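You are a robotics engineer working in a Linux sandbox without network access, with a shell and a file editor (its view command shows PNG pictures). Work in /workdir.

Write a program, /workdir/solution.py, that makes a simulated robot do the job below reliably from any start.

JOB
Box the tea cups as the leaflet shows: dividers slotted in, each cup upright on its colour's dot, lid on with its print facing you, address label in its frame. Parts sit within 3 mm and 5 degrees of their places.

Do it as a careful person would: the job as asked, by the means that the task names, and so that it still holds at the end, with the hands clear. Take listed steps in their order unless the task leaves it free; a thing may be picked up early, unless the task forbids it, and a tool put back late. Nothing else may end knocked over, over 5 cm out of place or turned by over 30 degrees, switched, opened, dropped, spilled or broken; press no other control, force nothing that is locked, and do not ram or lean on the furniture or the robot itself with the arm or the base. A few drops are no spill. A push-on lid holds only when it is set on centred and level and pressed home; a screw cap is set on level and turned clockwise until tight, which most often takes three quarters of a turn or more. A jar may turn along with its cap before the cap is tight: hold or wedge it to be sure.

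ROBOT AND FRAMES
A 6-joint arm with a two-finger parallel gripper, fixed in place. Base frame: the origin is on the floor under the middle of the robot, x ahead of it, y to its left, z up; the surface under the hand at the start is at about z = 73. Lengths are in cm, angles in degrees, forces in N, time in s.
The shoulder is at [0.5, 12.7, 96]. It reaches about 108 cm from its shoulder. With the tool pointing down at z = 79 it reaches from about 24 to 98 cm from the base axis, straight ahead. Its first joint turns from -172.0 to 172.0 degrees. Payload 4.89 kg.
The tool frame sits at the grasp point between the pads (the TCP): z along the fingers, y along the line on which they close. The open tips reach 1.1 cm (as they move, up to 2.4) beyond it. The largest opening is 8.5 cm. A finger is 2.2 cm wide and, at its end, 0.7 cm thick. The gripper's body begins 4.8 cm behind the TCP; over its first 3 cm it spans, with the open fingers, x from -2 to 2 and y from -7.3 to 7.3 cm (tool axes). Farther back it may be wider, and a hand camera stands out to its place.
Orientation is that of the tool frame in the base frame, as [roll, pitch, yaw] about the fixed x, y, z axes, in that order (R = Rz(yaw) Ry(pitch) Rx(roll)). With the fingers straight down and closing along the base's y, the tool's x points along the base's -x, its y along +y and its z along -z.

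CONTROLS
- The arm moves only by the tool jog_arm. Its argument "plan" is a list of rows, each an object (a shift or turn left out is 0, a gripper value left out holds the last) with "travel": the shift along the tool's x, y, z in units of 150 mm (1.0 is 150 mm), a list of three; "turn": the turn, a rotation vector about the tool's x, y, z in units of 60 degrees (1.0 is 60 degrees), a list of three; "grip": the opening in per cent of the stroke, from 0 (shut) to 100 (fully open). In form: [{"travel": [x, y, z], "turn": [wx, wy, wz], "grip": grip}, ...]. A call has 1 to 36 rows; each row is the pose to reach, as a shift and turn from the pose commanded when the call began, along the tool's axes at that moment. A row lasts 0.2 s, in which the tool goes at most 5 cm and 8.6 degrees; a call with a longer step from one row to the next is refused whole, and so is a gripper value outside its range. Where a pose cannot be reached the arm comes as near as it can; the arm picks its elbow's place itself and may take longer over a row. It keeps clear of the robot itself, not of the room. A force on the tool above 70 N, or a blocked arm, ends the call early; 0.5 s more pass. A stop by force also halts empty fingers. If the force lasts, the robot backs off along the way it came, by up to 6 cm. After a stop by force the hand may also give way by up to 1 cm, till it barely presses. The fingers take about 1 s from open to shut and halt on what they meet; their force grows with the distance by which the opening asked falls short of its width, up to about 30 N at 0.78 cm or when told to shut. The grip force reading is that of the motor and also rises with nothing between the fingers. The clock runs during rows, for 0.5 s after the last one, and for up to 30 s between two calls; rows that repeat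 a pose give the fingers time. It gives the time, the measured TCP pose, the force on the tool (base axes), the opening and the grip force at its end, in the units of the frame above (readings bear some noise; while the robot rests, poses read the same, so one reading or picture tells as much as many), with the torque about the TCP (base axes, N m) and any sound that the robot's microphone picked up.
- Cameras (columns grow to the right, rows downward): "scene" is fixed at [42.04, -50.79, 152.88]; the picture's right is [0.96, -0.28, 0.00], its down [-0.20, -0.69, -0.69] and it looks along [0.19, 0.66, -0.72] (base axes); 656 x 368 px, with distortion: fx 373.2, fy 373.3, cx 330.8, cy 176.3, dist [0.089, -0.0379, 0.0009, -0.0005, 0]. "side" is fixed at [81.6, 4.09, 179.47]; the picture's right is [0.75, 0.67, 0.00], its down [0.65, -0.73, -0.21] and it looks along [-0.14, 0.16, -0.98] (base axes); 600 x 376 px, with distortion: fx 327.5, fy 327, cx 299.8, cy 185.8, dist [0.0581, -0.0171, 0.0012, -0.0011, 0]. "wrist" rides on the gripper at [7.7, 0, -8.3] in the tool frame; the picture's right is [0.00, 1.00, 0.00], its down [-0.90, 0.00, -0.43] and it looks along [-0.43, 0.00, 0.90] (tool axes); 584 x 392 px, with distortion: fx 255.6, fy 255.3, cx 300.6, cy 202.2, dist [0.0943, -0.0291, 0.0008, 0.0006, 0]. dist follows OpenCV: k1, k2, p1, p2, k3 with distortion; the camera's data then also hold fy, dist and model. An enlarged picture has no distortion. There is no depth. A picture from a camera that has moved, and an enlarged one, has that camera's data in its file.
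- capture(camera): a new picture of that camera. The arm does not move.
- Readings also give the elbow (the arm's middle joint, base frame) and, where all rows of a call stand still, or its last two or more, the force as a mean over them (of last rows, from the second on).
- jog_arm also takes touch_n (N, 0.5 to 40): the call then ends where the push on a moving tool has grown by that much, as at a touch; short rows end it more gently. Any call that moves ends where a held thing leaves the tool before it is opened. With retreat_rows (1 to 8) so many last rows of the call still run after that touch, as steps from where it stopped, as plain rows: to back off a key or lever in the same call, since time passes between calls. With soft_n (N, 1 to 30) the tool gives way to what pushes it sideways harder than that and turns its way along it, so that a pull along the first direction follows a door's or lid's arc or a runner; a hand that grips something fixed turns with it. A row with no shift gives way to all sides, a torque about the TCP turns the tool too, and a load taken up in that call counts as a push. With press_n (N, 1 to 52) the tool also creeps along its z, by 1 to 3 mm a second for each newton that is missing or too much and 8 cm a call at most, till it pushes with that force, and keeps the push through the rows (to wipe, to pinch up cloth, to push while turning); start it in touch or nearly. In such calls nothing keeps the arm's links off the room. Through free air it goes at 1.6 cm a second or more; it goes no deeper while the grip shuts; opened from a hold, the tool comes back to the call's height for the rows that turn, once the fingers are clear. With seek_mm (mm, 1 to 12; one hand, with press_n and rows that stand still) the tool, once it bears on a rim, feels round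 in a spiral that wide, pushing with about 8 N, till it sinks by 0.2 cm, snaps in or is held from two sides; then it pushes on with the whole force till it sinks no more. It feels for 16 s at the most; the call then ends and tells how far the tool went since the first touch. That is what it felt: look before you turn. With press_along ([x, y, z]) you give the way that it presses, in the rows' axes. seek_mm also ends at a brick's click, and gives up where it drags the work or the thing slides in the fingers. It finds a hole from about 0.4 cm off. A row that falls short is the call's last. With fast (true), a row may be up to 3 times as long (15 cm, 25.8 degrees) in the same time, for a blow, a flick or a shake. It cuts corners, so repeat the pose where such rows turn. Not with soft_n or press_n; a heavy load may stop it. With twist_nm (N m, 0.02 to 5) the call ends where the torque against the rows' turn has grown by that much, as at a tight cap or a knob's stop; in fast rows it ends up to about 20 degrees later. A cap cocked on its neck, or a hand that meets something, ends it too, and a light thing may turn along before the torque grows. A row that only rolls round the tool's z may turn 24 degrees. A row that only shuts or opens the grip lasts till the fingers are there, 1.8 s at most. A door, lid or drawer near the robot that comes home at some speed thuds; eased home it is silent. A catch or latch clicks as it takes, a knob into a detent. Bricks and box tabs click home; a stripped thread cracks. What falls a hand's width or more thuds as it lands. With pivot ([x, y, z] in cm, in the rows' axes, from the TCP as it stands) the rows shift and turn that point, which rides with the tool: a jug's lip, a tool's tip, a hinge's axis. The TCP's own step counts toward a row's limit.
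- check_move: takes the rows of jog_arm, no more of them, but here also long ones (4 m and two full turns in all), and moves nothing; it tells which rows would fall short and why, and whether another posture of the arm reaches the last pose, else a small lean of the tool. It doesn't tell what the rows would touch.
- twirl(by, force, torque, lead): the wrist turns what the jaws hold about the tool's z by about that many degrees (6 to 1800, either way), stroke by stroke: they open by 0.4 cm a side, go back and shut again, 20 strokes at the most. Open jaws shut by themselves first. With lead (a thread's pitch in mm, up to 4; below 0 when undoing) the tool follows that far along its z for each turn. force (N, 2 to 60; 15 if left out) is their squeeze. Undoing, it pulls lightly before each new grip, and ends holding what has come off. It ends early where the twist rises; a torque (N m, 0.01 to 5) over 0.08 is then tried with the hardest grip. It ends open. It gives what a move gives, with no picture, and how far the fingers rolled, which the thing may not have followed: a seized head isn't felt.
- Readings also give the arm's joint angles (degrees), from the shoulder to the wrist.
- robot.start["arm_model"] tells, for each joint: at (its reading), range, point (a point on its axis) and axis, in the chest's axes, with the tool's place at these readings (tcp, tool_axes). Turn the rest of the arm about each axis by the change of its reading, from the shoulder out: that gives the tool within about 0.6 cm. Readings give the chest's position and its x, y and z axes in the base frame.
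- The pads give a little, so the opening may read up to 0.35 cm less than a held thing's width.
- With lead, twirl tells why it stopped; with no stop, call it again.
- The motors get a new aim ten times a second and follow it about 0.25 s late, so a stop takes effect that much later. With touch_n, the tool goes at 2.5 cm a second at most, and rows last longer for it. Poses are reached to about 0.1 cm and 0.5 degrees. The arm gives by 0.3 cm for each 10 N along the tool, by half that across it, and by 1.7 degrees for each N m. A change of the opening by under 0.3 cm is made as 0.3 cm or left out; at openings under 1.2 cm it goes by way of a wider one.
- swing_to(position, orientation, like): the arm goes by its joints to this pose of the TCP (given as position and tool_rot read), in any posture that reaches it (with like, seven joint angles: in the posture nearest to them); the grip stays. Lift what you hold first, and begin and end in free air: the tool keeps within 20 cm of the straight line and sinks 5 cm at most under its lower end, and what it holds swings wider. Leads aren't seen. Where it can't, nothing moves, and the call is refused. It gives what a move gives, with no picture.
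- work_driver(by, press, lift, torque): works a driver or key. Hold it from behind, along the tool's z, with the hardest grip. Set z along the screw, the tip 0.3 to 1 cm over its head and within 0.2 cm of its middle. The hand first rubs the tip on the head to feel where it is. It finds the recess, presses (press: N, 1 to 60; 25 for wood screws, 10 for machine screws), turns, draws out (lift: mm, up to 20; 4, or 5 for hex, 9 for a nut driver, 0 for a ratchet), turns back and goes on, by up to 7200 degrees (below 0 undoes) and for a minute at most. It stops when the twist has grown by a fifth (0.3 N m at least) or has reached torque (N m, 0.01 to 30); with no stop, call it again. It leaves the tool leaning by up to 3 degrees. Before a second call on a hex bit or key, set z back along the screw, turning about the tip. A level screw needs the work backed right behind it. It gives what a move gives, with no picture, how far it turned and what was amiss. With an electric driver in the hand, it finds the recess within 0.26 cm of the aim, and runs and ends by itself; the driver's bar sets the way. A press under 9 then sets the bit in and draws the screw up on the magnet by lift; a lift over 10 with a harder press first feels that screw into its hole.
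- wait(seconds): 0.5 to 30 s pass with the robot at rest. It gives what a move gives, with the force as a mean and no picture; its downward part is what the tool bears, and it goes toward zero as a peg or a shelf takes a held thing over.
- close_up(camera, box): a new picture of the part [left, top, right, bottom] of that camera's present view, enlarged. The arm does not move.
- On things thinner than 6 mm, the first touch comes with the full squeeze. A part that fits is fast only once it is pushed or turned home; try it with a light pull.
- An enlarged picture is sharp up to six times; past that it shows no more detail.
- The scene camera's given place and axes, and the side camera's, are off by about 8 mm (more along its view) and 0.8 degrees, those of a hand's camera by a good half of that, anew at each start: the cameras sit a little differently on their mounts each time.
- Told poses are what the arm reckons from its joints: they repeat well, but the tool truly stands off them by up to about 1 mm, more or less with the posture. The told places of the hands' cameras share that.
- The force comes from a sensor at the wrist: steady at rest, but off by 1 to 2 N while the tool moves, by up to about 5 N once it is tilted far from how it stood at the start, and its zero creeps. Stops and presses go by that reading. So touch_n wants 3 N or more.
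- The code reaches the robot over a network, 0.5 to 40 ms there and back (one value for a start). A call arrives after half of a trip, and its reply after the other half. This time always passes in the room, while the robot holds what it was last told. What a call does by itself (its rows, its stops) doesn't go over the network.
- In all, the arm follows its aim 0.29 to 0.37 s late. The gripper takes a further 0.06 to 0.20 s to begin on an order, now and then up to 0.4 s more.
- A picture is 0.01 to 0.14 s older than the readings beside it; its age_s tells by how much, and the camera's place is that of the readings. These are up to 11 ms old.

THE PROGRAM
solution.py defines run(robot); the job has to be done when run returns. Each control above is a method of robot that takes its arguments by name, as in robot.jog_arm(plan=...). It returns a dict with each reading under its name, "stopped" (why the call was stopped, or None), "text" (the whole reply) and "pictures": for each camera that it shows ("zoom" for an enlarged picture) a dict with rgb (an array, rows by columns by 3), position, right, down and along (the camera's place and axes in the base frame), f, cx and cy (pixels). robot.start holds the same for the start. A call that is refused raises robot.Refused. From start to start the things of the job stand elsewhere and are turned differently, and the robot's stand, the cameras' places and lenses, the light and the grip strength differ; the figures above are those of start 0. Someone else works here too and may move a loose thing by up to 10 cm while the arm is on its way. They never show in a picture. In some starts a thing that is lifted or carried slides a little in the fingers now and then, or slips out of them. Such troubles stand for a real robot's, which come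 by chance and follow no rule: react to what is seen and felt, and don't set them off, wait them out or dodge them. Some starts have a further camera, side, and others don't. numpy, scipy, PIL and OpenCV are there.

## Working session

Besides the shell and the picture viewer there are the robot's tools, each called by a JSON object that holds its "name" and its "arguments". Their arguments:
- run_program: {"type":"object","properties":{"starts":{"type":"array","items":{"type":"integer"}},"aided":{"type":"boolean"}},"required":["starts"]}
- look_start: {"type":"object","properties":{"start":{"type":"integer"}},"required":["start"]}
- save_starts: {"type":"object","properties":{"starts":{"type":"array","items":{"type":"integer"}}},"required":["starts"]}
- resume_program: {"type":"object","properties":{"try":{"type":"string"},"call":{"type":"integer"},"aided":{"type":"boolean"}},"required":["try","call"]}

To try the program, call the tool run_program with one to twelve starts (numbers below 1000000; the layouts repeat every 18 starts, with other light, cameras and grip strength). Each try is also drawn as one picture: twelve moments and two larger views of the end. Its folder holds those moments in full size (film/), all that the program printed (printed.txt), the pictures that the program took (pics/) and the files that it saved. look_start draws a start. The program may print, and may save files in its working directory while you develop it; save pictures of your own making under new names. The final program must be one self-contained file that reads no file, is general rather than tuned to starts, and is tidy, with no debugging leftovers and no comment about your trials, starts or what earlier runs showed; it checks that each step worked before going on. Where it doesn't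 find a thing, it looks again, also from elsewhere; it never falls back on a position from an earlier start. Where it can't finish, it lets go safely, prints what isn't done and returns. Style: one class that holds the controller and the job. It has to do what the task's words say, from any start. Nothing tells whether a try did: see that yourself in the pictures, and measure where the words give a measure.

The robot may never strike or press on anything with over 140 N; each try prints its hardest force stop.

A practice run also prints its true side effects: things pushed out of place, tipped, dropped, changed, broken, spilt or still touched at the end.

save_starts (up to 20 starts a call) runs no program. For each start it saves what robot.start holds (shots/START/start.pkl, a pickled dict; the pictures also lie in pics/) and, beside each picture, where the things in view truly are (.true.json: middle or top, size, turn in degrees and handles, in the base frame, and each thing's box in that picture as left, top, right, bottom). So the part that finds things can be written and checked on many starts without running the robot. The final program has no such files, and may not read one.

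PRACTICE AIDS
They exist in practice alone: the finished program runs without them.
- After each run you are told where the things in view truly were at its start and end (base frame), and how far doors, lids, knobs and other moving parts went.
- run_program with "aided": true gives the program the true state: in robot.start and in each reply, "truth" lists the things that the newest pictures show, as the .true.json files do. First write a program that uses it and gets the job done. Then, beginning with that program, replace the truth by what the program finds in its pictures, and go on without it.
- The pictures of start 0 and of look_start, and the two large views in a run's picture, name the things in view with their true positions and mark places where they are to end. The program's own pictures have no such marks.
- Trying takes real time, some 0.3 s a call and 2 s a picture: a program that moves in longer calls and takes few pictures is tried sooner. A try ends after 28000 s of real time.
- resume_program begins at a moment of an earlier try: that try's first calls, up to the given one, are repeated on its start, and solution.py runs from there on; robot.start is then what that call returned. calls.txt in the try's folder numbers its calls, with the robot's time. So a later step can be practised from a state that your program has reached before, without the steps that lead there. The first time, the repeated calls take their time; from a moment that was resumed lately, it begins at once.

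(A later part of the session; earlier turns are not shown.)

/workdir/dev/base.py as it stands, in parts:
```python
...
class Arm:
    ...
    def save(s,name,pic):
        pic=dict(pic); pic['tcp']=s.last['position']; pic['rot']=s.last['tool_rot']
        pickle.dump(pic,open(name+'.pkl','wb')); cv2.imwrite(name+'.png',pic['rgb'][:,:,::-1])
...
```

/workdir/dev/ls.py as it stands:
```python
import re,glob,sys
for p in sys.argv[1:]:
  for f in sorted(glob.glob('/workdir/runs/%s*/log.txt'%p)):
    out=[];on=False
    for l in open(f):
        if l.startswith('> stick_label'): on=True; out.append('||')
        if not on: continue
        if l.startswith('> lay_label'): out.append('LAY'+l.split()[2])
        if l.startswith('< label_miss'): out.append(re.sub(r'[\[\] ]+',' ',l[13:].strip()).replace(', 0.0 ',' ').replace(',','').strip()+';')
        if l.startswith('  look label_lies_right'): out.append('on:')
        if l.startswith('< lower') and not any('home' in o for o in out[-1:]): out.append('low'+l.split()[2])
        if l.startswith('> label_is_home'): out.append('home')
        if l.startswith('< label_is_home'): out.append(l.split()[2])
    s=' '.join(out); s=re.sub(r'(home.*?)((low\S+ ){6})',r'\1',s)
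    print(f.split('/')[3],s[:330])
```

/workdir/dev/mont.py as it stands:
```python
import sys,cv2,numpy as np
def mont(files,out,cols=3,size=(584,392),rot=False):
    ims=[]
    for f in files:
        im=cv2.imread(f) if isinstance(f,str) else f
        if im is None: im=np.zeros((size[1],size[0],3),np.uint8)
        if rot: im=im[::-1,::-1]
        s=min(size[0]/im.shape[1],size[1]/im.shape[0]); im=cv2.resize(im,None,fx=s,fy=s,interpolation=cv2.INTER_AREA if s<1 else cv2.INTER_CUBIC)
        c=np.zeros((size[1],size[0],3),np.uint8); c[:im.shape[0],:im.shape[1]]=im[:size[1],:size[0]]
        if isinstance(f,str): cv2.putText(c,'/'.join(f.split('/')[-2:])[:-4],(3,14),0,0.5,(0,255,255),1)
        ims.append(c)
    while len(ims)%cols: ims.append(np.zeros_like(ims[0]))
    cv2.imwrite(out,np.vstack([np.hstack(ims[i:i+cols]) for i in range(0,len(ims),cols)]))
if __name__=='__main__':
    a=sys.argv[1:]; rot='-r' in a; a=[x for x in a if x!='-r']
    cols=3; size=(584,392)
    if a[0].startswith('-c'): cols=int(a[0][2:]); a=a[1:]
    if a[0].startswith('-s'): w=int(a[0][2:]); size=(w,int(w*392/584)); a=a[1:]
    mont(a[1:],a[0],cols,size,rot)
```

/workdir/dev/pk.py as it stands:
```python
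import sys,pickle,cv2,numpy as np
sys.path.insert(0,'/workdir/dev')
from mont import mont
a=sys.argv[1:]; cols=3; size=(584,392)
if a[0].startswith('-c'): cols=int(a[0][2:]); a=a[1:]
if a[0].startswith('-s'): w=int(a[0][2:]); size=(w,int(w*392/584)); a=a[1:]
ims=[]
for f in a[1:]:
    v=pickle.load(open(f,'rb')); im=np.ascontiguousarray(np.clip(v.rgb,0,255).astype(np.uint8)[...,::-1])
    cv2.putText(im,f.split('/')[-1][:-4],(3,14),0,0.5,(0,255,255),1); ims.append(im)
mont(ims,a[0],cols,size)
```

{"name": "run_program", "arguments": {"starts": [98,99,208,209,210,211,212,213,214,215,216,217]}}

```text
start 98: the program ran to its end; ended at 815 s after 382 calls; force stops 0; side effects: none; picture: runs/074_start98/film.png
truly, at the start (base frame, cm): long divider middle [70.0, 13.0, 75.5], turned -90.0 degrees; short divider middle [82.5, -17.0, 75.5], turned -90.0 degrees; short divider middle [87.0, -17.0, 75.5], turned -90.0 degrees; short divider middle [91.5, -17.0, 75.5], turned -90.0 degrees; short divider middle [96.0, -17.0, 75.5], turned -90.0 degrees; blue tea cup middle [85.4, 33.8, 76.1], turned 24.0 degrees; green tea cup middle [65.6, 5.8, 76.1], turned -103.0 degrees; yellow tea cup middle [65.5, 14.8, 76.1], turned 118.0 degrees; red tea cup middle [79.1, 25.9, 76.1], turned 165.0 degrees; white tea cup middle [86.4, 25.4, 76.1], turned -60.0 degrees; yellow tea cup middle [93.6, 41.5, 76.1], turned -62.0 degrees; red tea cup middle [62.7, 26.4, 76.1], turned 30.0 degrees; white tea cup middle [69.6, 43.2, 76.1], turned 160.0 degrees; blue tea cup middle [77.2, 11.3, 76.1], turned 107.0 degrees; green tea cup middle [77.8, 36.5, 76.1], turned 42.0 degrees; gift box lid middle [69.5, -15.5, 77.8], turned 98.0 degrees
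truly, at the end (base frame, cm): long divider middle [87.5, 7.0, 76.2], turned -90.0 degrees; short divider middle [87.5, 9.5, 76.2], turned 0.0 degrees; short divider middle [87.5, -0.3, 76.2], turned 0.0 degrees; short divider middle [87.5, 4.6, 76.2], turned 0.0 degrees; short divider middle [87.5, 14.4, 76.2], turned 0.0 degrees; blue tea cup middle [85.0, 16.9, 77.3], turned 24.0 degrees; green tea cup middle [89.9, -2.8, 77.3], turned -103.0 degrees; yellow tea cup middle [89.8, 17.0, 77.3], turned 117.0 degrees; red tea cup middle [84.9, 2.2, 77.3], turned 166.0 degrees; white tea cup middle [85.0, -2.7, 77.3], turned -45.0 degrees; yellow tea cup middle [84.9, 7.0, 77.3], turned -62.0 degrees; red tea cup middle [89.9, 12.0, 77.3], turned 29.0 degrees; white tea cup middle [89.9, 7.1, 77.3], turned 161.0 degrees; blue tea cup middle [89.9, 2.1, 77.3], turned 77.0 degrees; green tea cup middle [85.0, 12.0, 77.3], turned 42.0 degrees; gift box lid middle [87.5, 7.1, 79.0], turned -90.0 degrees
!! close_lid #285 the lid is not where it was seen
!! not home lid_is_home #288
Done: the cups are boxed, the lid is on and the label is in its frame.

start 99: the program ran to its end; ended at 845 s after 374 calls; force stops 0; side effects: none; picture: runs/074_start99/film.png
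truly, at the start (base frame, cm): long divider middle [55.0, 23.0, 75.5], turned -90.0 degrees; short divider middle [67.5, -7.0, 75.5], turned -90.0 degrees; short divider middle [72.0, -7.0, 75.5], turned -90.0 degrees; short divider middle [76.5, -7.0, 75.5], turned -90.0 degrees; short divider middle [81.0, -7.0, 75.5], turned -90.0 degrees; blue tea cup middle [60.3, 38.1, 76.1], turned -29.0 degrees; green tea cup middle [70.0, 45.4, 76.1], turned -101.0 degrees; yellow tea cup middle [50.2, 51.5, 76.1], turned -130.0 degrees; red tea cup middle [48.7, 42.9, 76.1], turned 105.0 degrees; white tea cup middle [78.1, 48.8, 76.1], turned 99.0 degrees; yellow tea cup middle [78.4, 39.1, 76.1], turned 132.0 degrees; red tea cup middle [64.3, 55.9, 76.1], turned 40.0 degrees; white tea cup middle [94.4, 47.0, 76.1], turned 145.0 degrees; blue tea cup middle [61.7, 29.0, 76.1], turned -38.0 degrees; green tea cup middle [62.8, 47.1, 76.1], turned 101.0 degrees; gift box lid middle [56.1, -6.4, 77.8], turned -94.0 degrees
truly, at the end (base frame, cm): long divider middle [72.5, 17.1, 76.2], turned -90.0 degrees; short divider middle [72.5, 19.5, 76.2], turned 0.0 degrees; short divider middle [72.4, 9.7, 76.2], turned 0.0 degrees; short divider middle [72.4, 24.4, 76.2], turned 0.0 degrees; short divider middle [72.5, 14.6, 76.2], turned 0.0 degrees; blue tea cup middle [70.0, 26.9, 77.3], turned -29.0 degrees; green tea cup middle [70.0, 22.1, 77.3], turned -101.0 degrees; yellow tea cup middle [75.0, 27.0, 77.3], turned -129.0 degrees; red tea cup middle [74.9, 22.0, 77.3], turned 105.0 degrees; white tea cup middle [74.9, 17.2, 77.3], turned 99.0 degrees; yellow tea cup middle [70.0, 17.1, 77.3], turned 133.0 degrees; red tea cup middle [70.0, 12.3, 77.3], turned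 36.0 degrees; white tea cup middle [70.0, 7.3, 77.3], turned 159.0 degrees; blue tea cup middle [74.9, 12.3, 77.3], turned -58.0 degrees; green tea cup middle [75.0, 7.3, 77.3], turned 99.0 degrees; gift box lid middle [72.6, 17.1, 79.0], turned -90.0 degrees
!! not home cup_is_home #216
!! put_cup #294 a white cup slipped out of the fingers
Done: the cups are boxed, the lid is on and the label is in its frame.

start 208: the program ran to its end; ended at 1067 s after 484 calls; force stops 0; side effects: none; picture: runs/074_start208/film.png
truly, at the start (base frame, cm): long divider middle [65.0, 23.0, 75.5], turned -90.0 degrees; short divider middle [77.5, -7.0, 75.5], turned -90.0 degrees; short divider middle [82.0, -7.0, 75.5], turned -90.0 degrees; short divider middle [86.5, -7.0, 75.5], turned -90.0 degrees; short divider middle [91.0, -7.0, 75.5], turned -90.0 degrees; blue tea cup middle [75.0, 36.6, 76.1], turned 3.0 degrees; green tea cup middle [78.9, 51.7, 76.1], turned -76.0 degrees; yellow tea cup middle [89.8, 54.7, 76.1], turned -44.0 degrees; red tea cup middle [71.8, 43.2, 76.1], turned 30.0 degrees; white tea cup middle [93.4, 35.5, 76.1], turned -35.0 degrees; yellow tea cup middle [94.9, 28.8, 76.1], turned -84.0 degrees; red tea cup middle [70.1, 22.6, 76.1], turned 65.0 degrees; white tea cup middle [68.6, 52.4, 76.1], turned 38.0 degrees; blue tea cup middle [98.5, 48.9, 76.1], turned 117.0 degrees; green tea cup middle [59.4, 32.4, 76.1], turned 119.0 degrees; gift box lid middle [65.2, -8.2, 77.8], turned -93.0 degrees
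truly, at the end (base frame, cm): long divider middle [82.5, 17.1, 76.2], turned -90.0 degrees; short divider middle [82.5, 19.5, 76.2], turned 0.0 degrees; short divider middle [82.4, 24.4, 76.2], turned 0.0 degrees; short divider middle [82.5, 14.6, 76.2], turned 0.0 degrees; short divider middle [82.5, 9.7, 76.2], turned 0.0 degrees; blue tea cup middle [84.9, 12.2, 77.3], turned 2.0 degrees; green tea cup middle [80.0, 21.9, 77.3], turned -76.0 degrees; yellow tea cup middle [80.0, 17.0, 77.3], turned -44.0 degrees; red tea cup middle [79.9, 12.1, 77.3], turned 27.0 degrees; white tea cup middle [79.9, 7.2, 77.3], turned -38.0 degrees; yellow tea cup middle [84.9, 26.8, 77.3], turned -83.0 degrees; red tea cup middle [84.9, 21.9, 77.3], turned 65.0 degrees; white tea cup middle [84.8, 17.1, 77.3], turned 38.0 degrees; blue tea cup middle [80.0, 26.9, 77.3], turned 54.0 degrees; green tea cup middle [85.0, 7.3, 77.3], turned 120.0 degrees; gift box lid middle [82.5, 17.0, 79.0], turned -90.0 degrees
!! slot_divider #91 a divider slipped out of the fingers
!! not home divider_is_home #94
!! put_cup #327 a blue cup slipped out of the fingers
!! not home cup_is_home #331
Done: the cups are boxed, the lid is on and the label is in its frame.

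start 209: the program ran to its end; ended at 819 s after 377 calls; force stops 0; side effects: none; picture: runs/074_start209/film.png
truly, at the start (base frame, cm): long divider middle [60.0, 23.0, 75.5], turned -90.0 degrees; short divider middle [72.5, -7.0, 75.5], turned -90.0 degrees; short divider middle [77.0, -7.0, 75.5], turned -90.0 degrees; short divider middle [81.5, -7.0, 75.5], turned -90.0 degrees; short divider middle [86.0, -7.0, 75.5], turned -90.0 degrees; blue tea cup middle [64.9, 7.8, 76.1], turned -27.0 degrees; green tea cup middle [83.6, 46.3, 76.1], turned 2.0 degrees; yellow tea cup middle [67.8, 35.2, 76.1], turned 77.0 degrees; red tea cup middle [55.5, 47.1, 76.1], turned 136.0 degrees; white tea cup middle [76.1, 45.2, 76.1], turned -57.0 degrees; yellow tea cup middle [66.3, 16.4, 76.1], turned -81.0 degrees; red tea cup middle [53.8, 35.2, 76.1], turned 107.0 degrees; white tea cup middle [78.0, 37.4, 76.1], turned -6.0 degrees; blue tea cup middle [97.4, 41.1, 76.1], turned -98.0 degrees; green tea cup middle [65.1, 24.2, 76.1], turned 112.0 degrees; gift box lid middle [60.7, -10.8, 77.8], turned -94.0 degrees
truly, at the end (base frame, cm): long divider middle [77.5, 17.0, 76.2], turned -90.0 degrees; short divider middle [77.5, 24.3, 76.2], turned 0.0 degrees; short divider middle [77.4, 19.4, 76.2], turned 0.0 degrees; short divider middle [77.5, 9.6, 76.2], turned 0.0 degrees; short divider middle [77.5, 14.5, 76.2], turned 0.0 degrees; blue tea cup middle [79.9, 12.1, 77.3], turned -37.0 degrees; green tea cup middle [75.0, 21.9, 77.3], turned 2.0 degrees; yellow tea cup middle [75.0, 17.1, 77.3], turned 77.0 degrees; red tea cup middle [75.0, 12.1, 77.3], turned 135.0 degrees; white tea cup middle [75.0, 7.2, 77.3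], turned -57.0 degrees; yellow tea cup middle [79.9, 26.8, 77.3], turned -96.0 degrees; red tea cup middle [79.9, 21.9, 77.3], turned 107.0 degrees; white tea cup middle [79.9, 17.0, 77.3], turned -7.0 degrees; blue tea cup middle [75.0, 26.8, 77.3], turned -98.0 degrees; green tea cup middle [79.9, 7.1, 77.3], turned 123.0 degrees; gift box lid middle [77.5, 17.0, 79.0], turned -90.0 degrees
!! take_cup #134 a green cup is not where it was seen
!! not home cup_is_home #138
Done: the cups are boxed, the lid is on and the label is in its frame.

start 210: the program ran to its end; ended at 848 s after 397 calls; force stops 0; side effects: none; picture: runs/074_start210/film.png
truly, at the start (base frame, cm): long divider middle [70.0, 28.0, 75.5], turned -90.0 degrees; short divider middle [82.5, -2.0, 75.5], turned -90.0 degrees; short divider middle [87.0, -2.0, 75.5], turned -90.0 degrees; short divider middle [91.5, -2.0, 75.5], turned -90.0 degrees; short divider middle [96.0, -2.0, 75.5], turned -90.0 degrees; blue tea cup middle [76.9, 20.2, 76.1], turned -165.0 degrees; green tea cup middle [76.3, 51.7, 76.1], turned 70.0 degrees; yellow tea cup middle [63.0, 55.9, 76.1], turned 158.0 degrees; red tea cup middle [62.8, 43.3, 76.1], turned -25.0 degrees; white tea cup middle [65.5, 33.1, 76.1], turned 45.0 degrees; yellow tea cup middle [89.7, 42.5, 76.1], turned 167.0 degrees; red tea cup middle [70.5, 58.5, 76.1], turned 92.0 degrees; white tea cup middle [78.1, 59.5, 76.1], turned 177.0 degrees; blue tea cup middle [90.6, 57.2, 76.1], turned 50.0 degrees; green tea cup middle [69.8, 52.3, 76.1], turned 7.0 degrees; gift box lid middle [72.1, 0.2, 77.8], turned -94.0 degrees
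truly, at the end (base frame, cm): long divider middle [87.5, 22.0, 76.2], turned -90.0 degrees; short divider middle [87.5, 24.5, 76.2], turned 0.0 degrees; short divider middle [87.5, 14.7, 76.2], turned 0.0 degrees; short divider middle [87.5, 19.6, 76.2], turned 0.0 degrees; short divider middle [87.5, 29.4, 76.2], turned 0.0 degrees; blue tea cup middle [89.9, 17.2, 77.3], turned 170.0 degrees; green tea cup middle [85.0, 27.0, 77.3], turned 69.0 degrees; yellow tea cup middle [89.9, 31.7, 77.3], turned 158.0 degrees; red tea cup middle [90.0, 26.9, 77.3], turned -25.0 degrees; white tea cup middle [89.9, 22.1, 77.3], turned 45.0 degrees; yellow tea cup middle [85.0, 22.1, 77.3], turned 167.0 degrees; red tea cup middle [85.1, 17.2, 77.3], turned 93.0 degrees; white tea cup middle [85.1, 12.3, 77.3], turned 177.0 degrees; blue tea cup middle [85.0, 31.9, 77.3], turned 50.0 degrees; green tea cup middle [89.9, 12.2, 77.3], turned 11.0 degrees; gift box lid middle [87.5, 22.1, 79.0], turned -90.0 degrees
Done: the cups are boxed, the lid is on and the label is in its frame.

start 211: the program ran to its end; ended at 787 s after 354 calls; force stops 0; side effects: none; picture: runs/074_start211/film.png
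truly, at the start (base frame, cm): long divider middle [60.0, 33.0, 75.5], turned -90.0 degrees; short divider middle [72.5, 3.0, 75.5], turned -90.0 degrees; short divider middle [77.0, 3.0, 75.5], turned -90.0 degrees; short divider middle [81.5, 3.0, 75.5], turned -90.0 degrees; short divider middle [86.0, 3.0, 75.5], turned -90.0 degrees; blue tea cup middle [53.0, 35.6, 76.1], turned 82.0 degrees; green tea cup middle [62.9, 53.8, 76.1], turned 4.0 degrees; yellow tea cup middle [63.3, 65.1, 76.1], turned -143.0 degrees; red tea cup middle [66.7, 23.3, 76.1], turned -90.0 degrees; white tea cup middle [90.3, 57.6, 76.1], turned 87.0 degrees; yellow tea cup middle [66.4, 34.2, 76.1], turned 175.0 degrees; red tea cup middle [72.8, 54.0, 76.1], turned 115.0 degrees; white tea cup middle [64.5, 45.8, 76.1], turned 158.0 degrees; blue tea cup middle [83.5, 51.4, 76.1], turned -178.0 degrees; green tea cup middle [55.6, 50.4, 76.1], turned 129.0 degrees; gift box lid middle [62.0, 0.9, 77.8], turned -82.0 degrees
truly, at the end (base frame, cm): long divider middle [77.4, 27.0, 76.2], turned -90.0 degrees; short divider middle [77.5, 24.5, 76.2], turned 180.0 degrees; short divider middle [77.5, 29.4, 76.2], turned -180.0 degrees; short divider middle [77.5, 19.6, 76.2], turned -180.0 degrees; short divider middle [77.4, 34.3, 76.2], turned 180.0 degrees; blue tea cup middle [79.9, 22.1, 77.3], turned 82.0 degrees; green tea cup middle [74.9, 31.9, 77.3], turned 4.0 degrees; yellow tea cup middle [74.9, 27.0, 77.3], turned -143.0 degrees; red tea cup middle [79.9, 31.9, 77.3], turned -110.0 degrees; white tea cup middle [74.9, 17.2, 77.3], turned 147.0 degrees; yellow tea cup middle [79.9, 36.8, 77.3], turned 161.0 degrees; red tea cup middle [74.9, 22.1, 77.3], turned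 115.0 degrees; white tea cup middle [79.9, 27.0, 77.3], turned 159.0 degrees; blue tea cup middle [75.0, 36.8, 77.3], turned -178.0 degrees; green tea cup middle [79.8, 17.1, 77.3], turned 129.0 degrees; gift box lid middle [77.5, 27.0, 79.0], turned -90.0 degrees
Done: the cups are boxed, the lid is on and the label is in its frame.

start 212: the program ran to its end; ended at 857 s after 396 calls; force stops 0; side effects: none; picture: runs/074_start212/film.png
truly, at the start (base frame, cm): long divider middle [65.0, 28.0, 75.5], turned -90.0 degrees; short divider middle [77.5, -2.0, 75.5], turned -90.0 degrees; short divider middle [82.0, -2.0, 75.5], turned -90.0 degrees; short divider middle [86.5, -2.0, 75.5], turned -90.0 degrees; short divider middle [91.0, -2.0, 75.5], turned -90.0 degrees; blue tea cup middle [82.9, 59.6, 76.1], turned 71.0 degrees; green tea cup middle [92.9, 51.8, 76.1], turned 72.0 degrees; yellow tea cup middle [60.2, 58.3, 76.1], turned 29.0 degrees; red tea cup middle [69.8, 42.7, 76.1], turned -111.0 degrees; white tea cup middle [59.8, 48.8, 76.1], turned 95.0 degrees; yellow tea cup middle [85.9, 43.6, 76.1], turned -96.0 degrees; red tea cup middle [57.4, 33.2, 76.1], turned -65.0 degrees; white tea cup middle [69.8, 53.0, 76.1], turned 10.0 degrees; blue tea cup middle [81.5, 50.3, 76.1], turned 78.0 degrees; green tea cup middle [77.2, 39.3, 76.1], turned 17.0 degrees; gift box lid middle [63.2, -5.1, 77.8], turned -88.0 degrees
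truly, at the end (base frame, cm): long divider middle [82.5, 22.0, 76.2], turned -90.0 degrees; short divider middle [82.5, 29.3, 76.2], turned 0.0 degrees; short divider middle [82.5, 24.5, 76.2], turned 0.0 degrees; short divider middle [82.5, 14.7, 76.2], turned 0.0 degrees; short divider middle [82.5, 19.6, 76.2], turned 0.0 degrees; blue tea cup middle [80.0, 31.9, 77.3], turned 71.0 degrees; green tea cup middle [80.0, 26.9, 77.3], turned 72.0 degrees; yellow tea cup middle [84.9, 31.9, 77.3], turned 27.0 degrees; red tea cup middle [80.0, 17.1, 77.3], turned -112.0 degrees; white tea cup middle [85.0, 22.1, 77.3], turned 96.0 degrees; yellow tea cup middle [80.0, 22.1, 77.3], turned -93.0 degrees; red tea cup middle [85.0, 27.0, 77.3], turned -64.0 degrees; white tea cup middle [80.1, 12.3, 77.3], turned 10.0 degrees; blue tea cup middle [84.9, 17.2, 77.3], turned 76.0 degrees; green tea cup middle [85.0, 12.3, 77.3], turned 42.0 degrees; gift box lid middle [82.5, 22.1, 79.0], turned -90.0 degrees
!! take_cup #138 a blue cup is not where it was seen
!! not home cup_is_home #142
!! put_cup #195 a yellow cup slipped out of the fingers
!! not home cup_is_home #199
!! not home label_is_home #395
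Stopped: sticking the label on did not come out right. Not done: sticking the label on.

start 213: the program ran to its end; ended at 856 s after 388 calls; force stops 0; side effects: none; picture: runs/074_start213/film.png
truly, at the start (base frame, cm): long divider middle [65.0, 23.0, 75.5], turned -90.0 degrees; short divider middle [77.5, -7.0, 75.5], turned -90.0 degrees; short divider middle [82.0, -7.0, 75.5], turned -90.0 degrees; short divider middle [86.5, -7.0, 75.5], turned -90.0 degrees; short divider middle [91.0, -7.0, 75.5], turned -90.0 degrees; blue tea cup middle [70.2, 29.7, 76.1], turned -113.0 degrees; green tea cup middle [71.9, 14.8, 76.1], turned 52.0 degrees; yellow tea cup middle [101.7, 45.4, 76.1], turned -54.0 degrees; red tea cup middle [63.3, 53.0, 76.1], turned 28.0 degrees; white tea cup middle [77.6, 36.8, 76.1], turned 147.0 degrees; yellow tea cup middle [94.7, 48.5, 76.1], turned 105.0 degrees; red tea cup middle [88.2, 44.0, 76.1], turned 175.0 degrees; white tea cup middle [59.3, 36.0, 76.1], turned 154.0 degrees; blue tea cup middle [76.9, 46.0, 76.1], turned -98.0 degrees; green tea cup middle [57.6, 29.0, 76.1], turned 110.0 degrees; gift box lid middle [65.2, -6.8, 77.8], turned -95.0 degrees
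truly, at the end (base frame, cm): long divider middle [82.6, 17.1, 76.2], turned -90.0 degrees; short divider middle [82.6, 24.4, 76.2], turned 0.0 degrees; short divider middle [82.6, 19.5, 76.2], turned 0.0 degrees; short divider middle [82.6, 9.7, 76.2], turned 0.0 degrees; short divider middle [82.6, 14.6, 76.2], turned 0.0 degrees; blue tea cup middle [85.0, 12.2, 77.3], turned -114.0 degrees; green tea cup middle [80.0, 22.0, 77.3], turned 27.0 degrees; yellow tea cup middle [80.0, 17.1, 77.3], turned -56.0 degrees; red tea cup middle [85.0, 21.9, 77.3], turned 28.0 degrees; white tea cup middle [80.0, 7.3, 77.3], turned 147.0 degrees; yellow tea cup middle [85.0, 26.9, 77.3], turned 106.0 degrees; red tea cup middle [80.1, 12.2, 77.3], turned 145.0 degrees; white tea cup middle [85.0, 17.0, 77.3], turned 158.0 degrees; blue tea cup middle [80.0, 27.0, 77.3], turned -98.0 degrees; green tea cup middle [84.9, 7.2, 77.3], turned 110.0 degrees; gift box lid middle [82.6, 17.1, 79.0], turned -90.0 degrees
!! take_cup #149 a white cup is not where it was seen
!! not home cup_is_home #153
Done: the cups are boxed, the lid is on and the label is in its frame.

start 214: the program ran to its end; ended at 760 s after 350 calls; force stops 0; side effects: none; picture: runs/074_start214/film.png
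truly, at the start (base frame, cm): long divider middle [55.0, 18.0, 75.5], turned -90.0 degrees; short divider middle [67.5, -12.0, 75.5], turned -90.0 degrees; short divider middle [72.0, -12.0, 75.5], turned -90.0 degrees; short divider middle [76.5, -12.0, 75.5], turned -90.0 degrees; short divider middle [81.0, -12.0, 75.5], turned -90.0 degrees; blue tea cup middle [64.7, 34.8, 76.1], turned -91.0 degrees; green tea cup middle [59.9, 5.3, 76.1], turned -115.0 degrees; yellow tea cup middle [49.7, 21.6, 76.1], turned -68.0 degrees; red tea cup middle [52.1, 44.9, 76.1], turned -6.0 degrees; white tea cup middle [75.4, 33.4, 76.1], turned 39.0 degrees; yellow tea cup middle [62.5, 12.4, 76.1], turned -80.0 degrees; red tea cup middle [59.8, 44.2, 76.1], turned 36.0 degrees; white tea cup middle [68.4, 47.1, 76.1], turned -57.0 degrees; blue tea cup middle [86.0, 43.2, 76.1], turned 22.0 degrees; green tea cup middle [54.5, 34.9, 76.1], turned -70.0 degrees; gift box lid middle [54.0, -16.0, 77.8], turned -96.0 degrees
truly, at the end (base frame, cm): long divider middle [72.4, 12.0, 76.2], turned -90.0 degrees; short divider middle [72.4, 4.7, 76.2], turned 0.0 degrees; short divider middle [72.4, 14.5, 76.2], turned 0.0 degrees; short divider middle [72.4, 19.4, 76.2], turned 0.0 degrees; short divider middle [72.5, 9.6, 76.2], turned 0.0 degrees; blue tea cup middle [75.0, 7.2, 77.3], turned -91.0 degrees; green tea cup middle [75.0, 2.3, 77.3], turned -115.0 degrees; yellow tea cup middle [75.0, 21.9, 77.3], turned -68.0 degrees; red tea cup middle [75.0, 17.1, 77.3], turned -6.0 degrees; white tea cup middle [75.0, 12.1, 77.3], turned 39.0 degrees; yellow tea cup middle [70.0, 12.1, 77.3], turned -115.0 degrees; red tea cup middle [70.0, 7.2, 77.3], turned 36.0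 degrees; white tea cup middle [70.0, 2.3, 77.3], turned -57.0 degrees; blue tea cup middle [70.1, 21.9, 77.3], turned 23.0 degrees; green tea cup middle [70.1, 17.0, 77.3], turned -71.0 degrees; gift box lid middle [72.5, 12.1, 79.0], turned -90.0 degrees
Done: the cups are boxed, the lid is on and the label is in its frame.

start 215: the program ran to its end; ended at 716 s after 327 calls; force stops 0; side effects: none; picture: runs/074_start215/film.png
truly, at the start (base frame, cm): long divider middle [65.0, 18.0, 75.5], turned -90.0 degrees; short divider middle [77.5, -12.0, 75.5], turned -90.0 degrees; short divider middle [82.0, -12.0, 75.5], turned -90.0 degrees; short divider middle [86.5, -12.0, 75.5], turned -90.0 degrees; short divider middle [91.0, -12.0, 75.5], turned -90.0 degrees; blue tea cup middle [65.8, 40.7, 76.1], turned 31.0 degrees; green tea cup middle [63.3, 51.4, 76.1], turned 47.0 degrees; yellow tea cup middle [73.1, 46.3, 76.1], turned -59.0 degrees; red tea cup middle [59.4, 30.9, 76.1], turned -175.0 degrees; white tea cup middle [59.8, 9.3, 76.1], turned -35.0 degrees; yellow tea cup middle [71.8, 16.4, 76.1], turned 156.0 degrees; red tea cup middle [80.3, 33.9, 76.1], turned -4.0 degrees; white tea cup middle [71.8, 33.5, 76.1], turned 132.0 degrees; blue tea cup middle [85.0, 42.2, 76.1], turned -60.0 degrees; green tea cup middle [91.7, 31.4, 76.1], turned -25.0 degrees; gift box lid middle [63.8, -11.8, 77.8], turned -96.0 degrees
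truly, at the end (base frame, cm): long divider middle [82.5, 12.0, 76.2], turned -90.0 degrees; short divider middle [82.5, 14.5, 76.2], turned 0.0 degrees; short divider middle [82.5, 19.4, 76.2], turned 0.0 degrees; short divider middle [82.5, 4.7, 76.2], turned 0.0 degrees; short divider middle [82.5, 9.6, 76.2], turned 0.0 degrees; blue tea cup middle [84.9, 7.1, 77.3], turned 30.0 degrees; green tea cup middle [85.0, 2.3, 77.3], turned 51.0 degrees; yellow tea cup middle [77.5, 49.8, 75.0], turned -52.0 degrees; red tea cup middle [84.9, 17.0, 77.3], turned -175.0 degrees; white tea cup middle [84.9, 12.1, 77.3], turned -35.0 degrees; yellow tea cup middle [68.8, 10.6, 75.0], turned 165.0 degrees; red tea cup middle [80.3, 33.9, 76.1], turned -4.0 degrees; white tea cup middle [71.8, 33.5, 76.1], turned 132.0 degrees; blue tea cup middle [85.0, 42.2, 76.1], turned -60.0 degrees; green tea cup middle [91.7, 31.4, 76.1], turned -25.0 degrees; gift box lid middle [63.8, -11.8, 77.8], turned -96.0 degrees
!! put_cup #187 a yellow cup slipped out of the fingers
!! not home cup_is_home #191
!! put_cup #216 a yellow cup slipped out of the fingers
!! not home cup_is_home #220
!! plan_cup_grip #256 there is no room to take a yellow cup
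!! not home cup_is_home #260
!! plan_cup_grip #282 there is no room to take a yellow cup
!! not home cup_is_home #286
!! plan_cup_grip #322 there is no room to take a yellow cup
!! not home cup_is_home #326
Stopped: there is no room to take a yellow cup. Not done: cup 5 (yellow), cup 6 (white), cup 7 (red), cup 8 (yellow), cup 9 (green), cup 10 (blue), the lid, taking the label, sticking the label on.

start 216: the program ran to its end; ended at 1094 s after 503 calls; force stops 0; side effects: none; picture: runs/074_start216/film.png
truly, at the start (base frame, cm): long divider middle [55.0, 18.0, 75.5], turned -90.0 degrees; short divider middle [67.5, -12.0, 75.5], turned -90.0 degrees; short divider middle [72.0, -12.0, 75.5], turned -90.0 degrees; short divider middle [76.5, -12.0, 75.5], turned -90.0 degrees; short divider middle [81.0, -12.0, 75.5], turned -90.0 degrees; blue tea cup middle [61.6, 8.8, 76.1], turned 17.0 degrees; green tea cup middle [62.6, 32.5, 76.1], turned -168.0 degrees; yellow tea cup middle [60.2, 24.6, 76.1], turned 45.0 degrees; red tea cup middle [54.4, 36.4, 76.1], turned -79.0 degrees; white tea cup middle [67.7, 50.1, 76.1], turned 64.0 degrees; yellow tea cup middle [71.0, 30.6, 76.1], turned 104.0 degrees; red tea cup middle [48.1, 27.6, 76.1], turned -131.0 degrees; white tea cup middle [88.9, 45.8, 76.1], turned -142.0 degrees; blue tea cup middle [59.2, 45.9, 76.1], turned 154.0 degrees; green tea cup middle [80.8, 34.0, 76.1], turned -167.0 degrees; gift box lid middle [55.2, -13.0, 77.8], turned -84.0 degrees
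truly, at the end (base frame, cm): long divider middle [72.5, 12.0, 76.2], turned -90.0 degrees; short divider middle [72.4, 19.4, 76.2], turned 0.0 degrees; short divider middle [72.5, 14.5, 76.2], turned 1.0 degrees; short divider middle [72.5, 9.6, 76.2], turned 0.0 degrees; short divider middle [72.5, 4.7, 76.2], turned 0.0 degrees; blue tea cup middle [74.9, 7.2, 77.3], turned -3.0 degrees; green tea cup middle [74.9, 2.3, 77.3], turned -168.0 degrees; yellow tea cup middle [74.8, 21.9, 77.3], turned 45.0 degrees; red tea cup middle [70.0, 7.1, 77.3], turned -79.0 degrees; white tea cup middle [74.9, 12.1, 77.3], turned 63.0 degrees; yellow tea cup middle [70.0, 12.1, 77.3], turned 124.0 degrees; red tea cup middle [74.9, 17.0, 77.3], turned -131.0 degrees; white tea cup middle [69.9, 2.3, 77.3], turned -134.0 degrees; blue tea cup middle [70.0, 21.9, 77.3], turned 154.0 degrees; green tea cup middle [70.0, 32.6, 75.0], turned -140.0 degrees; gift box lid middle [55.2, -13.0, 77.8], turned -84.0 degrees
!! slot_divider #88 a divider slipped out of the fingers
!! not home divider_is_home #91
!! put_cup #252 a white cup slipped out of the fingers
!! not home cup_is_home #256
!! put_cup #308 a green cup slipped out of the fingers
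!! not home cup_is_home #312
!! take_cup #389 a move ended early: the arm fell short
!! not home cup_is_home #393
!! take_cup #430 a move ended early: the arm fell short
!! not home cup_is_home #434
!! take_cup #457 a move ended early: the arm fell short
!! not home cup_is_home #461
!! take_cup #498 a move ended early: the arm fell short
!! not home cup_is_home #502
Stopped: a move ended early: the arm fell short. Not done: cup 9 (green), the lid, taking the label, sticking the label on.

start 217: the program ran to its end; ended at 1050 s after 490 calls; force stops 0; side effects: none; picture: runs/074_start217/film.png
truly, at the start (base frame, cm): long divider middle [65.0, 33.0, 75.5], turned -90.0 degrees; short divider middle [77.5, 3.0, 75.5], turned -90.0 degrees; short divider middle [82.0, 3.0, 75.5], turned -90.0 degrees; short divider middle [86.5, 3.0, 75.5], turned -90.0 degrees; short divider middle [91.0, 3.0, 75.5], turned -90.0 degrees; blue tea cup middle [59.8, 47.8, 76.1], turned 136.0 degrees; green tea cup middle [70.4, 43.4, 76.1], turned -87.0 degrees; yellow tea cup middle [81.2, 53.4, 76.1], turned -91.0 degrees; red tea cup middle [60.2, 26.0, 76.1], turned 37.0 degrees; white tea cup middle [71.4, 31.1, 76.1], turned 123.0 degrees; yellow tea cup middle [86.9, 60.9, 76.1], turned -111.0 degrees; red tea cup middle [74.5, 50.6, 76.1], turned -94.0 degrees; white tea cup middle [59.7, 59.3, 76.1], turned -3.0 degrees; blue tea cup middle [87.4, 50.6, 76.1], turned 92.0 degrees; green tea cup middle [79.7, 60.1, 76.1], turned -164.0 degrees; gift box lid middle [65.4, 1.2, 77.8], turned -87.0 degrees
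truly, at the end (base frame, cm): long divider middle [82.5, 27.0, 76.2], turned -90.0 degrees; short divider middle [82.5, 29.5, 76.2], turned -180.0 degrees; short divider middle [82.5, 19.7, 76.2], turned -180.0 degrees; short divider middle [82.5, 24.5, 76.2], turned -180.0 degrees; short divider middle [82.5, 34.4, 76.2], turned -180.0 degrees; blue tea cup middle [85.0, 22.2, 77.3], turned 121.0 degrees; green tea cup middle [84.9, 17.3, 77.3], turned -84.0 degrees; yellow tea cup middle [84.9, 36.8, 77.3], turned -91.0 degrees; red tea cup middle [84.9, 32.0, 77.3], turned 36.0 degrees; white tea cup middle [73.9, 24.1, 75.1], turned -27.0 degrees; yellow tea cup middle [80.0, 27.1, 77.3], turned -114.0 degrees; red tea cup middle [80.0, 22.2, 77.3], turned -94.0 degrees; white tea cup middle [84.9, 27.2, 77.3], turned -4.0 degrees; blue tea cup middle [80.1, 36.9, 77.3], turned 89.0 degrees; green tea cup middle [80.0, 32.0, 77.3], turned -164.0 degrees; gift box lid middle [65.4, 1.2, 77.8], turned -87.0 degrees
!! put_cup #146 a blue cup slipped out of the fingers
!! not home cup_is_home #150
!! put_cup #175 a white cup slipped out of the fingers
!! not home cup_is_home #179
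!! plan_cup_grip #267 there is no room to take a white cup
!! not home cup_is_home #271
!! plan_cup_grip #379 there is no room to take a white cup
!! not home cup_is_home #383
!! plan_cup_grip #419 there is no room to take a white cup
!! not home cup_is_home #423
!! plan_cup_grip #445 there is no room to take a white cup
!! not home cup_is_home #449
!! plan_cup_grip #485 there is no room to take a white cup
!! not home cup_is_home #489
Stopped: there is no room to take a white cup. Not done: cup 6 (white), the lid, taking the label, sticking the label on.
```

```bash
cd /workdir; python3 dev/ls.py 074 | sed 's/LAY{place=[^ ]*/L/g' | cut -c1-260; for s in 215 216 217; do echo == $s; grep '> plan_cup_grip\|< plan_cup_grip\|!! plan\|!! take_cup' runs/074_start$s/log.txt | grep -A2 'plan_cup_grip {.*axis=\[[^]]*, -\?0\.[0-8][0-9]*\]' | cut -c1-150 | grep -v '^--' | tail -9; done; grep -B3 '!! take_cup a move ended' runs/074_start216/log.txt | cut -c1-420 | head -4
```

```text
074_start208 || L -0.34 -0.01 -0.03; 0.06 -0.01 -0.07; low0.85 low2.50 -0.36 -0.03 -0.14; L 0.08 0.16 -0.25; 0.04 -0.0 -0.37; low0.88 low2.17 0.08 -0.1 0.10; home on: 0.04 -0.09 0.07; on: 0.05 -0.08 0.11; True
074_start209 || L -0.13 -0.03 0.11; 0.04 0.01 -0.25; low0.74 low2.39 0.08 -0.1 0.13; home on: 0.06 -0.09 0.15; on: 0.06 -0.09 0.05; True
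074_start210 || L -0.13 -0.06 -0.37; 0.08 -0.04 -0.08; low0.82 low2.36 0.13 -0.13 0.23; L 0.08 -0.01 0.27; low0.87 low2.29 0.07 -0.01 0.40; home on: 0.06 -0.0 0.40; on: 0.06 0.0 0.39; True
074_start211 || L -0.04 0.05 0.42; low0.82 low2.25 0.05 0.03 0.37; home on: 0.02 0.04 0.46; on: 0.03 0.05 0.59; True
074_start212 || L -0.11 0.16 -0.42; 0.01 0.06 -0.19; low0.79 low2.32 0.15 0.04 0.09; home on: 0.49 0.05 0.06; False
074_start213 || L -0.02 -0.05 -0.19; low0.90 low2.14 0.02 -0.15 0.10; home on: 0.01 -0.12 0.11; on: 0.01 -0.13 0.10; True
074_start214 || L -0.14 -0.07 -0.18; 0.08 0.0 -0.31; low0.85 low2.38 0.11 0.0 -0.01; home on: 0.09 0.02 -0.02; on: 0.09 0.01 -0.05; True
074_start215 
074_start216 
074_start217 
074_start98 || L -0.14 -0.02 -0.03; 0.07 0.0 0.04; low0.75 low2.47 0.04 -0.04 -0.25; home on: 0.03 -0.04 -0.33; on: 0.03 -0.03 -0.29; True
074_start99 || L -0.11 0.08 0.13; 0.07 0.07 -0.05; low0.85 low2.35 0.15 0.02 0.20; home on: 0.13 0.04 0.17; on: 0.14 0.05 0.07; True
== 215
> plan_cup_grip {place=[67.86, 7.64, 74.78] axis=[-0.27, -0.96, 0.01] colour=yellow} #256
!! plan_cup_grip there is no room to take a yellow cup
!! take_cup there is no room to take a yellow cup
> plan_cup_grip {place=[67.86, 7.64, 74.7] axis=[-0.27, -0.96, -0.0] colour=yellow} #282
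!! plan_cup_grip there is no room to take a yellow cup
!! take_cup there is no room to take a yellow cup
> plan_cup_grip {place=[67.86, 7.64, 74.77] axis=[-0.27, -0.96, 0.0] colour=yellow} #322
!! plan_cup_grip there is no room to take a yellow cup
!! take_cup there is no room to take a yellow cup
== 216
> plan_cup_grip {place=[67.95, 34.96, 75.28] axis=[-0.64, 0.76, 0.01] colour=green} #429
< plan_cup_grip R[-180.0, -65.0, -50.0]
!! take_cup a move ended early: the arm fell short
> plan_cup_grip {place=[67.95, 34.94, 75.21] axis=[-0.65, 0.76, 0.0] colour=green} #456
< plan_cup_grip R[180.0, -65.0, -50.0]
!! take_cup a move ended early: the arm fell short
> plan_cup_grip {place=[67.96, 34.95, 75.24] axis=[-0.65, 0.76, 0.0] colour=green} #497
< plan_cup_grip R[180.0, -65.0, -50.0]
!! take_cup a move ended early: the arm fell short
== 217
> plan_cup_grip {place=[72.45, 21.26, 75.62] axis=[-0.46, -0.89, 0.01] colour=white} #419
!! plan_cup_grip there is no room to take a white cup
!! take_cup there is no room to take a white cup
> plan_cup_grip {place=[72.45, 21.24, 75.68] axis=[-0.46, -0.89, 0.01] colour=white} #445
!! plan_cup_grip there is no room to take a white cup
!! take_cup there is no room to take a white cup
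> plan_cup_grip {place=[72.46, 21.24, 75.65] axis=[-0.46, -0.89, 0.01] colour=white} #485
!! plan_cup_grip there is no room to take a white cup
!! take_cup there is no room to take a white cup
> plan_cup_grip {place=[67.95, 34.94, 75.21] axis=[-0.65, 0.76, 0.01] colour=green} #388
< plan_cup_grip R[180.0, -65.0, -49.0]
    #389 t 852.8 15  [68.44, 34.84, 88.03] [-170.4, -59.6, -61.8] F [-0.5, -0.8, 0.3] M [0.11, 0.02, 0.15] o 6.05 0.0  out of reach, approached as far as the arm can: row 13 (row 13: the arm would meet the robot's body; short by 0.4 cm and 8.0 degrees)
!! take_cup a move ended early: the arm fell short
```

```bash
cd /workdir; python3 - <<'E'
from PIL import Image
m=Image.new('RGB',(1280,820))
for i,s in enumerate((215,216,217,212)):
    im=Image.open('runs/074_start%d/film.png'%s).convert('RGB')
    t=im.crop((660,590,1260,1000)) if s!=216 else im.crop((0,600,640,1000))
    m.paste(t,(640*(i%2),410*(i//2)))
m.save('v/m.png')
E
```

```text
(no output)
```

View /workdir/v/m.png

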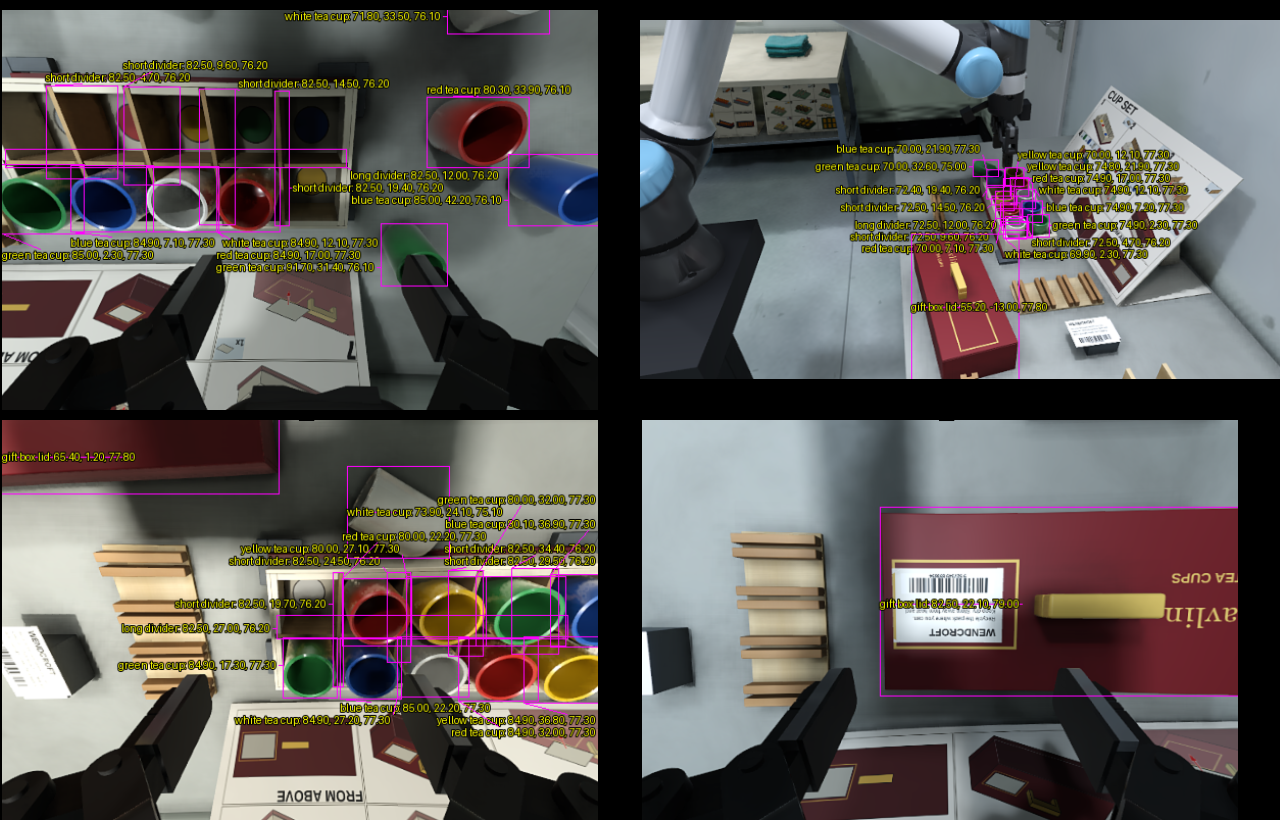

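```bash
cd /workdir; sed -n '/> stick_label/,$p' runs/074_start212/log.txt | grep '^    #\|look\|> leave' | tail -22 | cut -c1-165; echo; sed -n '/> leave_label/,/> label_is_home/p' runs/074_start211/log.txt | grep '^    #' | cut -c1-150; python3 dev/pk.py -c2 -s584 v/m.png $(ls runs/074_start212/v*laid*.pkl | tail -1) $(ls runs/074_start99/v*laid*.pkl | tail -1)
```

```text
    #376 t 827.3 15  [82.56, 16.17, 84.08] [-151.7, 0.1, -179.9] F [1.3, -0.3, 0.8] M [0.07, 0.07, 0.0] o 0.05 19.4 
  look laid_label_miss #377
    #378 t 831.0 15  [82.52, 13.54, 88.03] [-152.1, -0.1, -179.9] F [0.2, 0.2, -0.1] M [-0.09, 0.04, 0.02] o 0.05 19.1 
    #379 t 834.6 15  [82.42, 16.14, 84.0] [-152.1, -0.1, -179.9] F [2.2, -0.9, 0.5] M [0.11, 0.17, -0.04] o 0.05 19.2 
  look laid_label_miss #380
    #381 t 837.9 13  [82.37, 14.29, 84.08] [168.0, 0.3, -179.9] F [-0.3, 1.1, 0.3] M [-0.2, -0.05, 0.02] o 0.05 19.0 
    #382 t 839.2 10 {'touch_n': 4} [82.37, 14.27, 83.84] [168.0, 0.3, -179.9] F [-0.6, 0.6, 0.3] M [-0.11, -0.13, 0.0] o 0.05 20.1 stopped in row 4: the force on the
    #383 t 840.5 3  [82.36, 14.26, 83.65] [168.0, 0.2, -179.9] F [-1.02, 0.0, 1.06] M [-0.02, -0.17, -0.01] o 0.99 0.0 
    #384 t 841.9 13 {'touch_n': 8} [82.38, 14.23, 83.61] [168.1, 0.2, -179.9] F [0.0, -0.3, 2.0] M [0.02, -0.09, 0.0] o 0.99 0.0 stopped in row 5: the force on the t
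  look laid_label_miss #385
> leave_label #385
    #386 t 843.2 3  [82.35, 14.21, 83.61] [168.1, 0.2, -179.9] F [-1.29, -0.43, 2.96] M [0.01, -0.05, 0.0] o 0.99 0.1 
    #387 t 844.5 3  [82.44, 14.43, 83.63] [168.2, 0.2, -180.0] F [-1.9, -1.01, 3.57] M [-0.13, -0.01, 0.02] o 1.4 0.4 
    #388 t 845.7 3  [82.43, 14.63, 83.67] [168.3, 0.2, 180.0] F [-0.64, 0.55, 3.48] M [-0.27, -0.03, 0.01] o 1.79 0.1 
    #389 t 846.9 3  [82.4, 14.8, 83.69] [167.9, 0.0, -179.9] F [-0.78, 0.23, 3.62] M [-0.19, -0.06, 0.03] o 2.21 0.1 
    #390 t 848.2 3  [82.43, 15.01, 83.7] [168.0, 0.0, -179.9] F [-0.51, 0.89, 4.09] M [-0.16, -0.05, 0.02] o 2.6 0.1 
    #391 t 849.4 3  [82.39, 15.2, 83.72] [168.1, 0.0, -179.9] F [-0.8, 0.48, 3.9] M [-0.24, -0.05, 0.02] o 3.04 0.1 
    #392 t 851.3 6  [82.37, 15.24, 85.11] [168.0, 0.0, -179.9] F [-0.5, 0.5, -0.2] M [-0.12, -0.08, 0.01] o 3.04 0.1 
    #393 t 852.9 5  [82.42, 15.24, 89.08] [168.0, 0.0, -179.9] F [0.0, 0.4, 0.0] M [-0.08, -0.02, 0.01] o 2.99 0.0 
    #394 t 855.0 7  [86.05, 13.52, 86.61] [-180.0, -20.1, -179.8] F [-0.2, 0.0, -0.4] M [-0.02, -0.02, 0.03] o 8.51 0.1 
  look label_lies_right #395
    #396 t 856.8 4  [86.07, 13.55, 88.95] [-180.0, -20.0, -179.8] F [-0.7, 0.0, -0.5] M [-0.02, -0.09, 0.02] o 8.51 0.0 

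    #330 t 737.6 3  [77.43, 19.22, 83.57] [167.8, -0.1, -179.8] F [-0.85, -0.5, 2.5] M [-0.02, -0.1, 0.03] o 1.01 0.2 
    #331 t 738.9 3  [77.47, 19.32, 83.62] [167.9, -0.1, -179.8] F [-2.63, -1.45, 3.42] M [0.14, -0.19, -0.01] o 1.4 0.3 
    #332 t 740.2 3  [77.49, 19.5, 83.66] [168.0, -0.1, -179.9] F [-2.11, -1.59, 3.61] M [0.06, -0.17, -0.02] o 1.79 0.3 
    #333 t 741.5 3  [77.48, 19.8, 83.68] [168.1, -0.1, -179.9] F [-1.58, -1.25, 3.37] M [0.02, -0.08, 0.0] o 2.22 1.2 
    #334 t 742.8 3  [77.43, 19.99, 83.69] [168.2, -0.1, -179.9] F [-0.18, -1.3, 3.12] M [0.11, -0.12, 0.01] o 2.65 0.3 
    #335 t 744.0 3  [77.41, 20.21, 83.71] [168.3, -0.1, -179.9] F [-1.51, -0.65, 2.58] M [-0.06, -0.16, 0.0] o 3.04 0.9 
    #336 t 746.0 6  [77.43, 20.23, 85.08] [168.2, -0.1, -179.9] F [-1.0, 0.1, -0.9] M [0.02, -0.16, 0.0] o 3.04 0.1 
    #337 t 747.6 5  [77.4, 20.25, 89.15] [168.2, -0.1, -179.9] F [-1.3, 0.0, -0.7] M [0.03, -0.19, -0.02] o 3.04 0.0 
```

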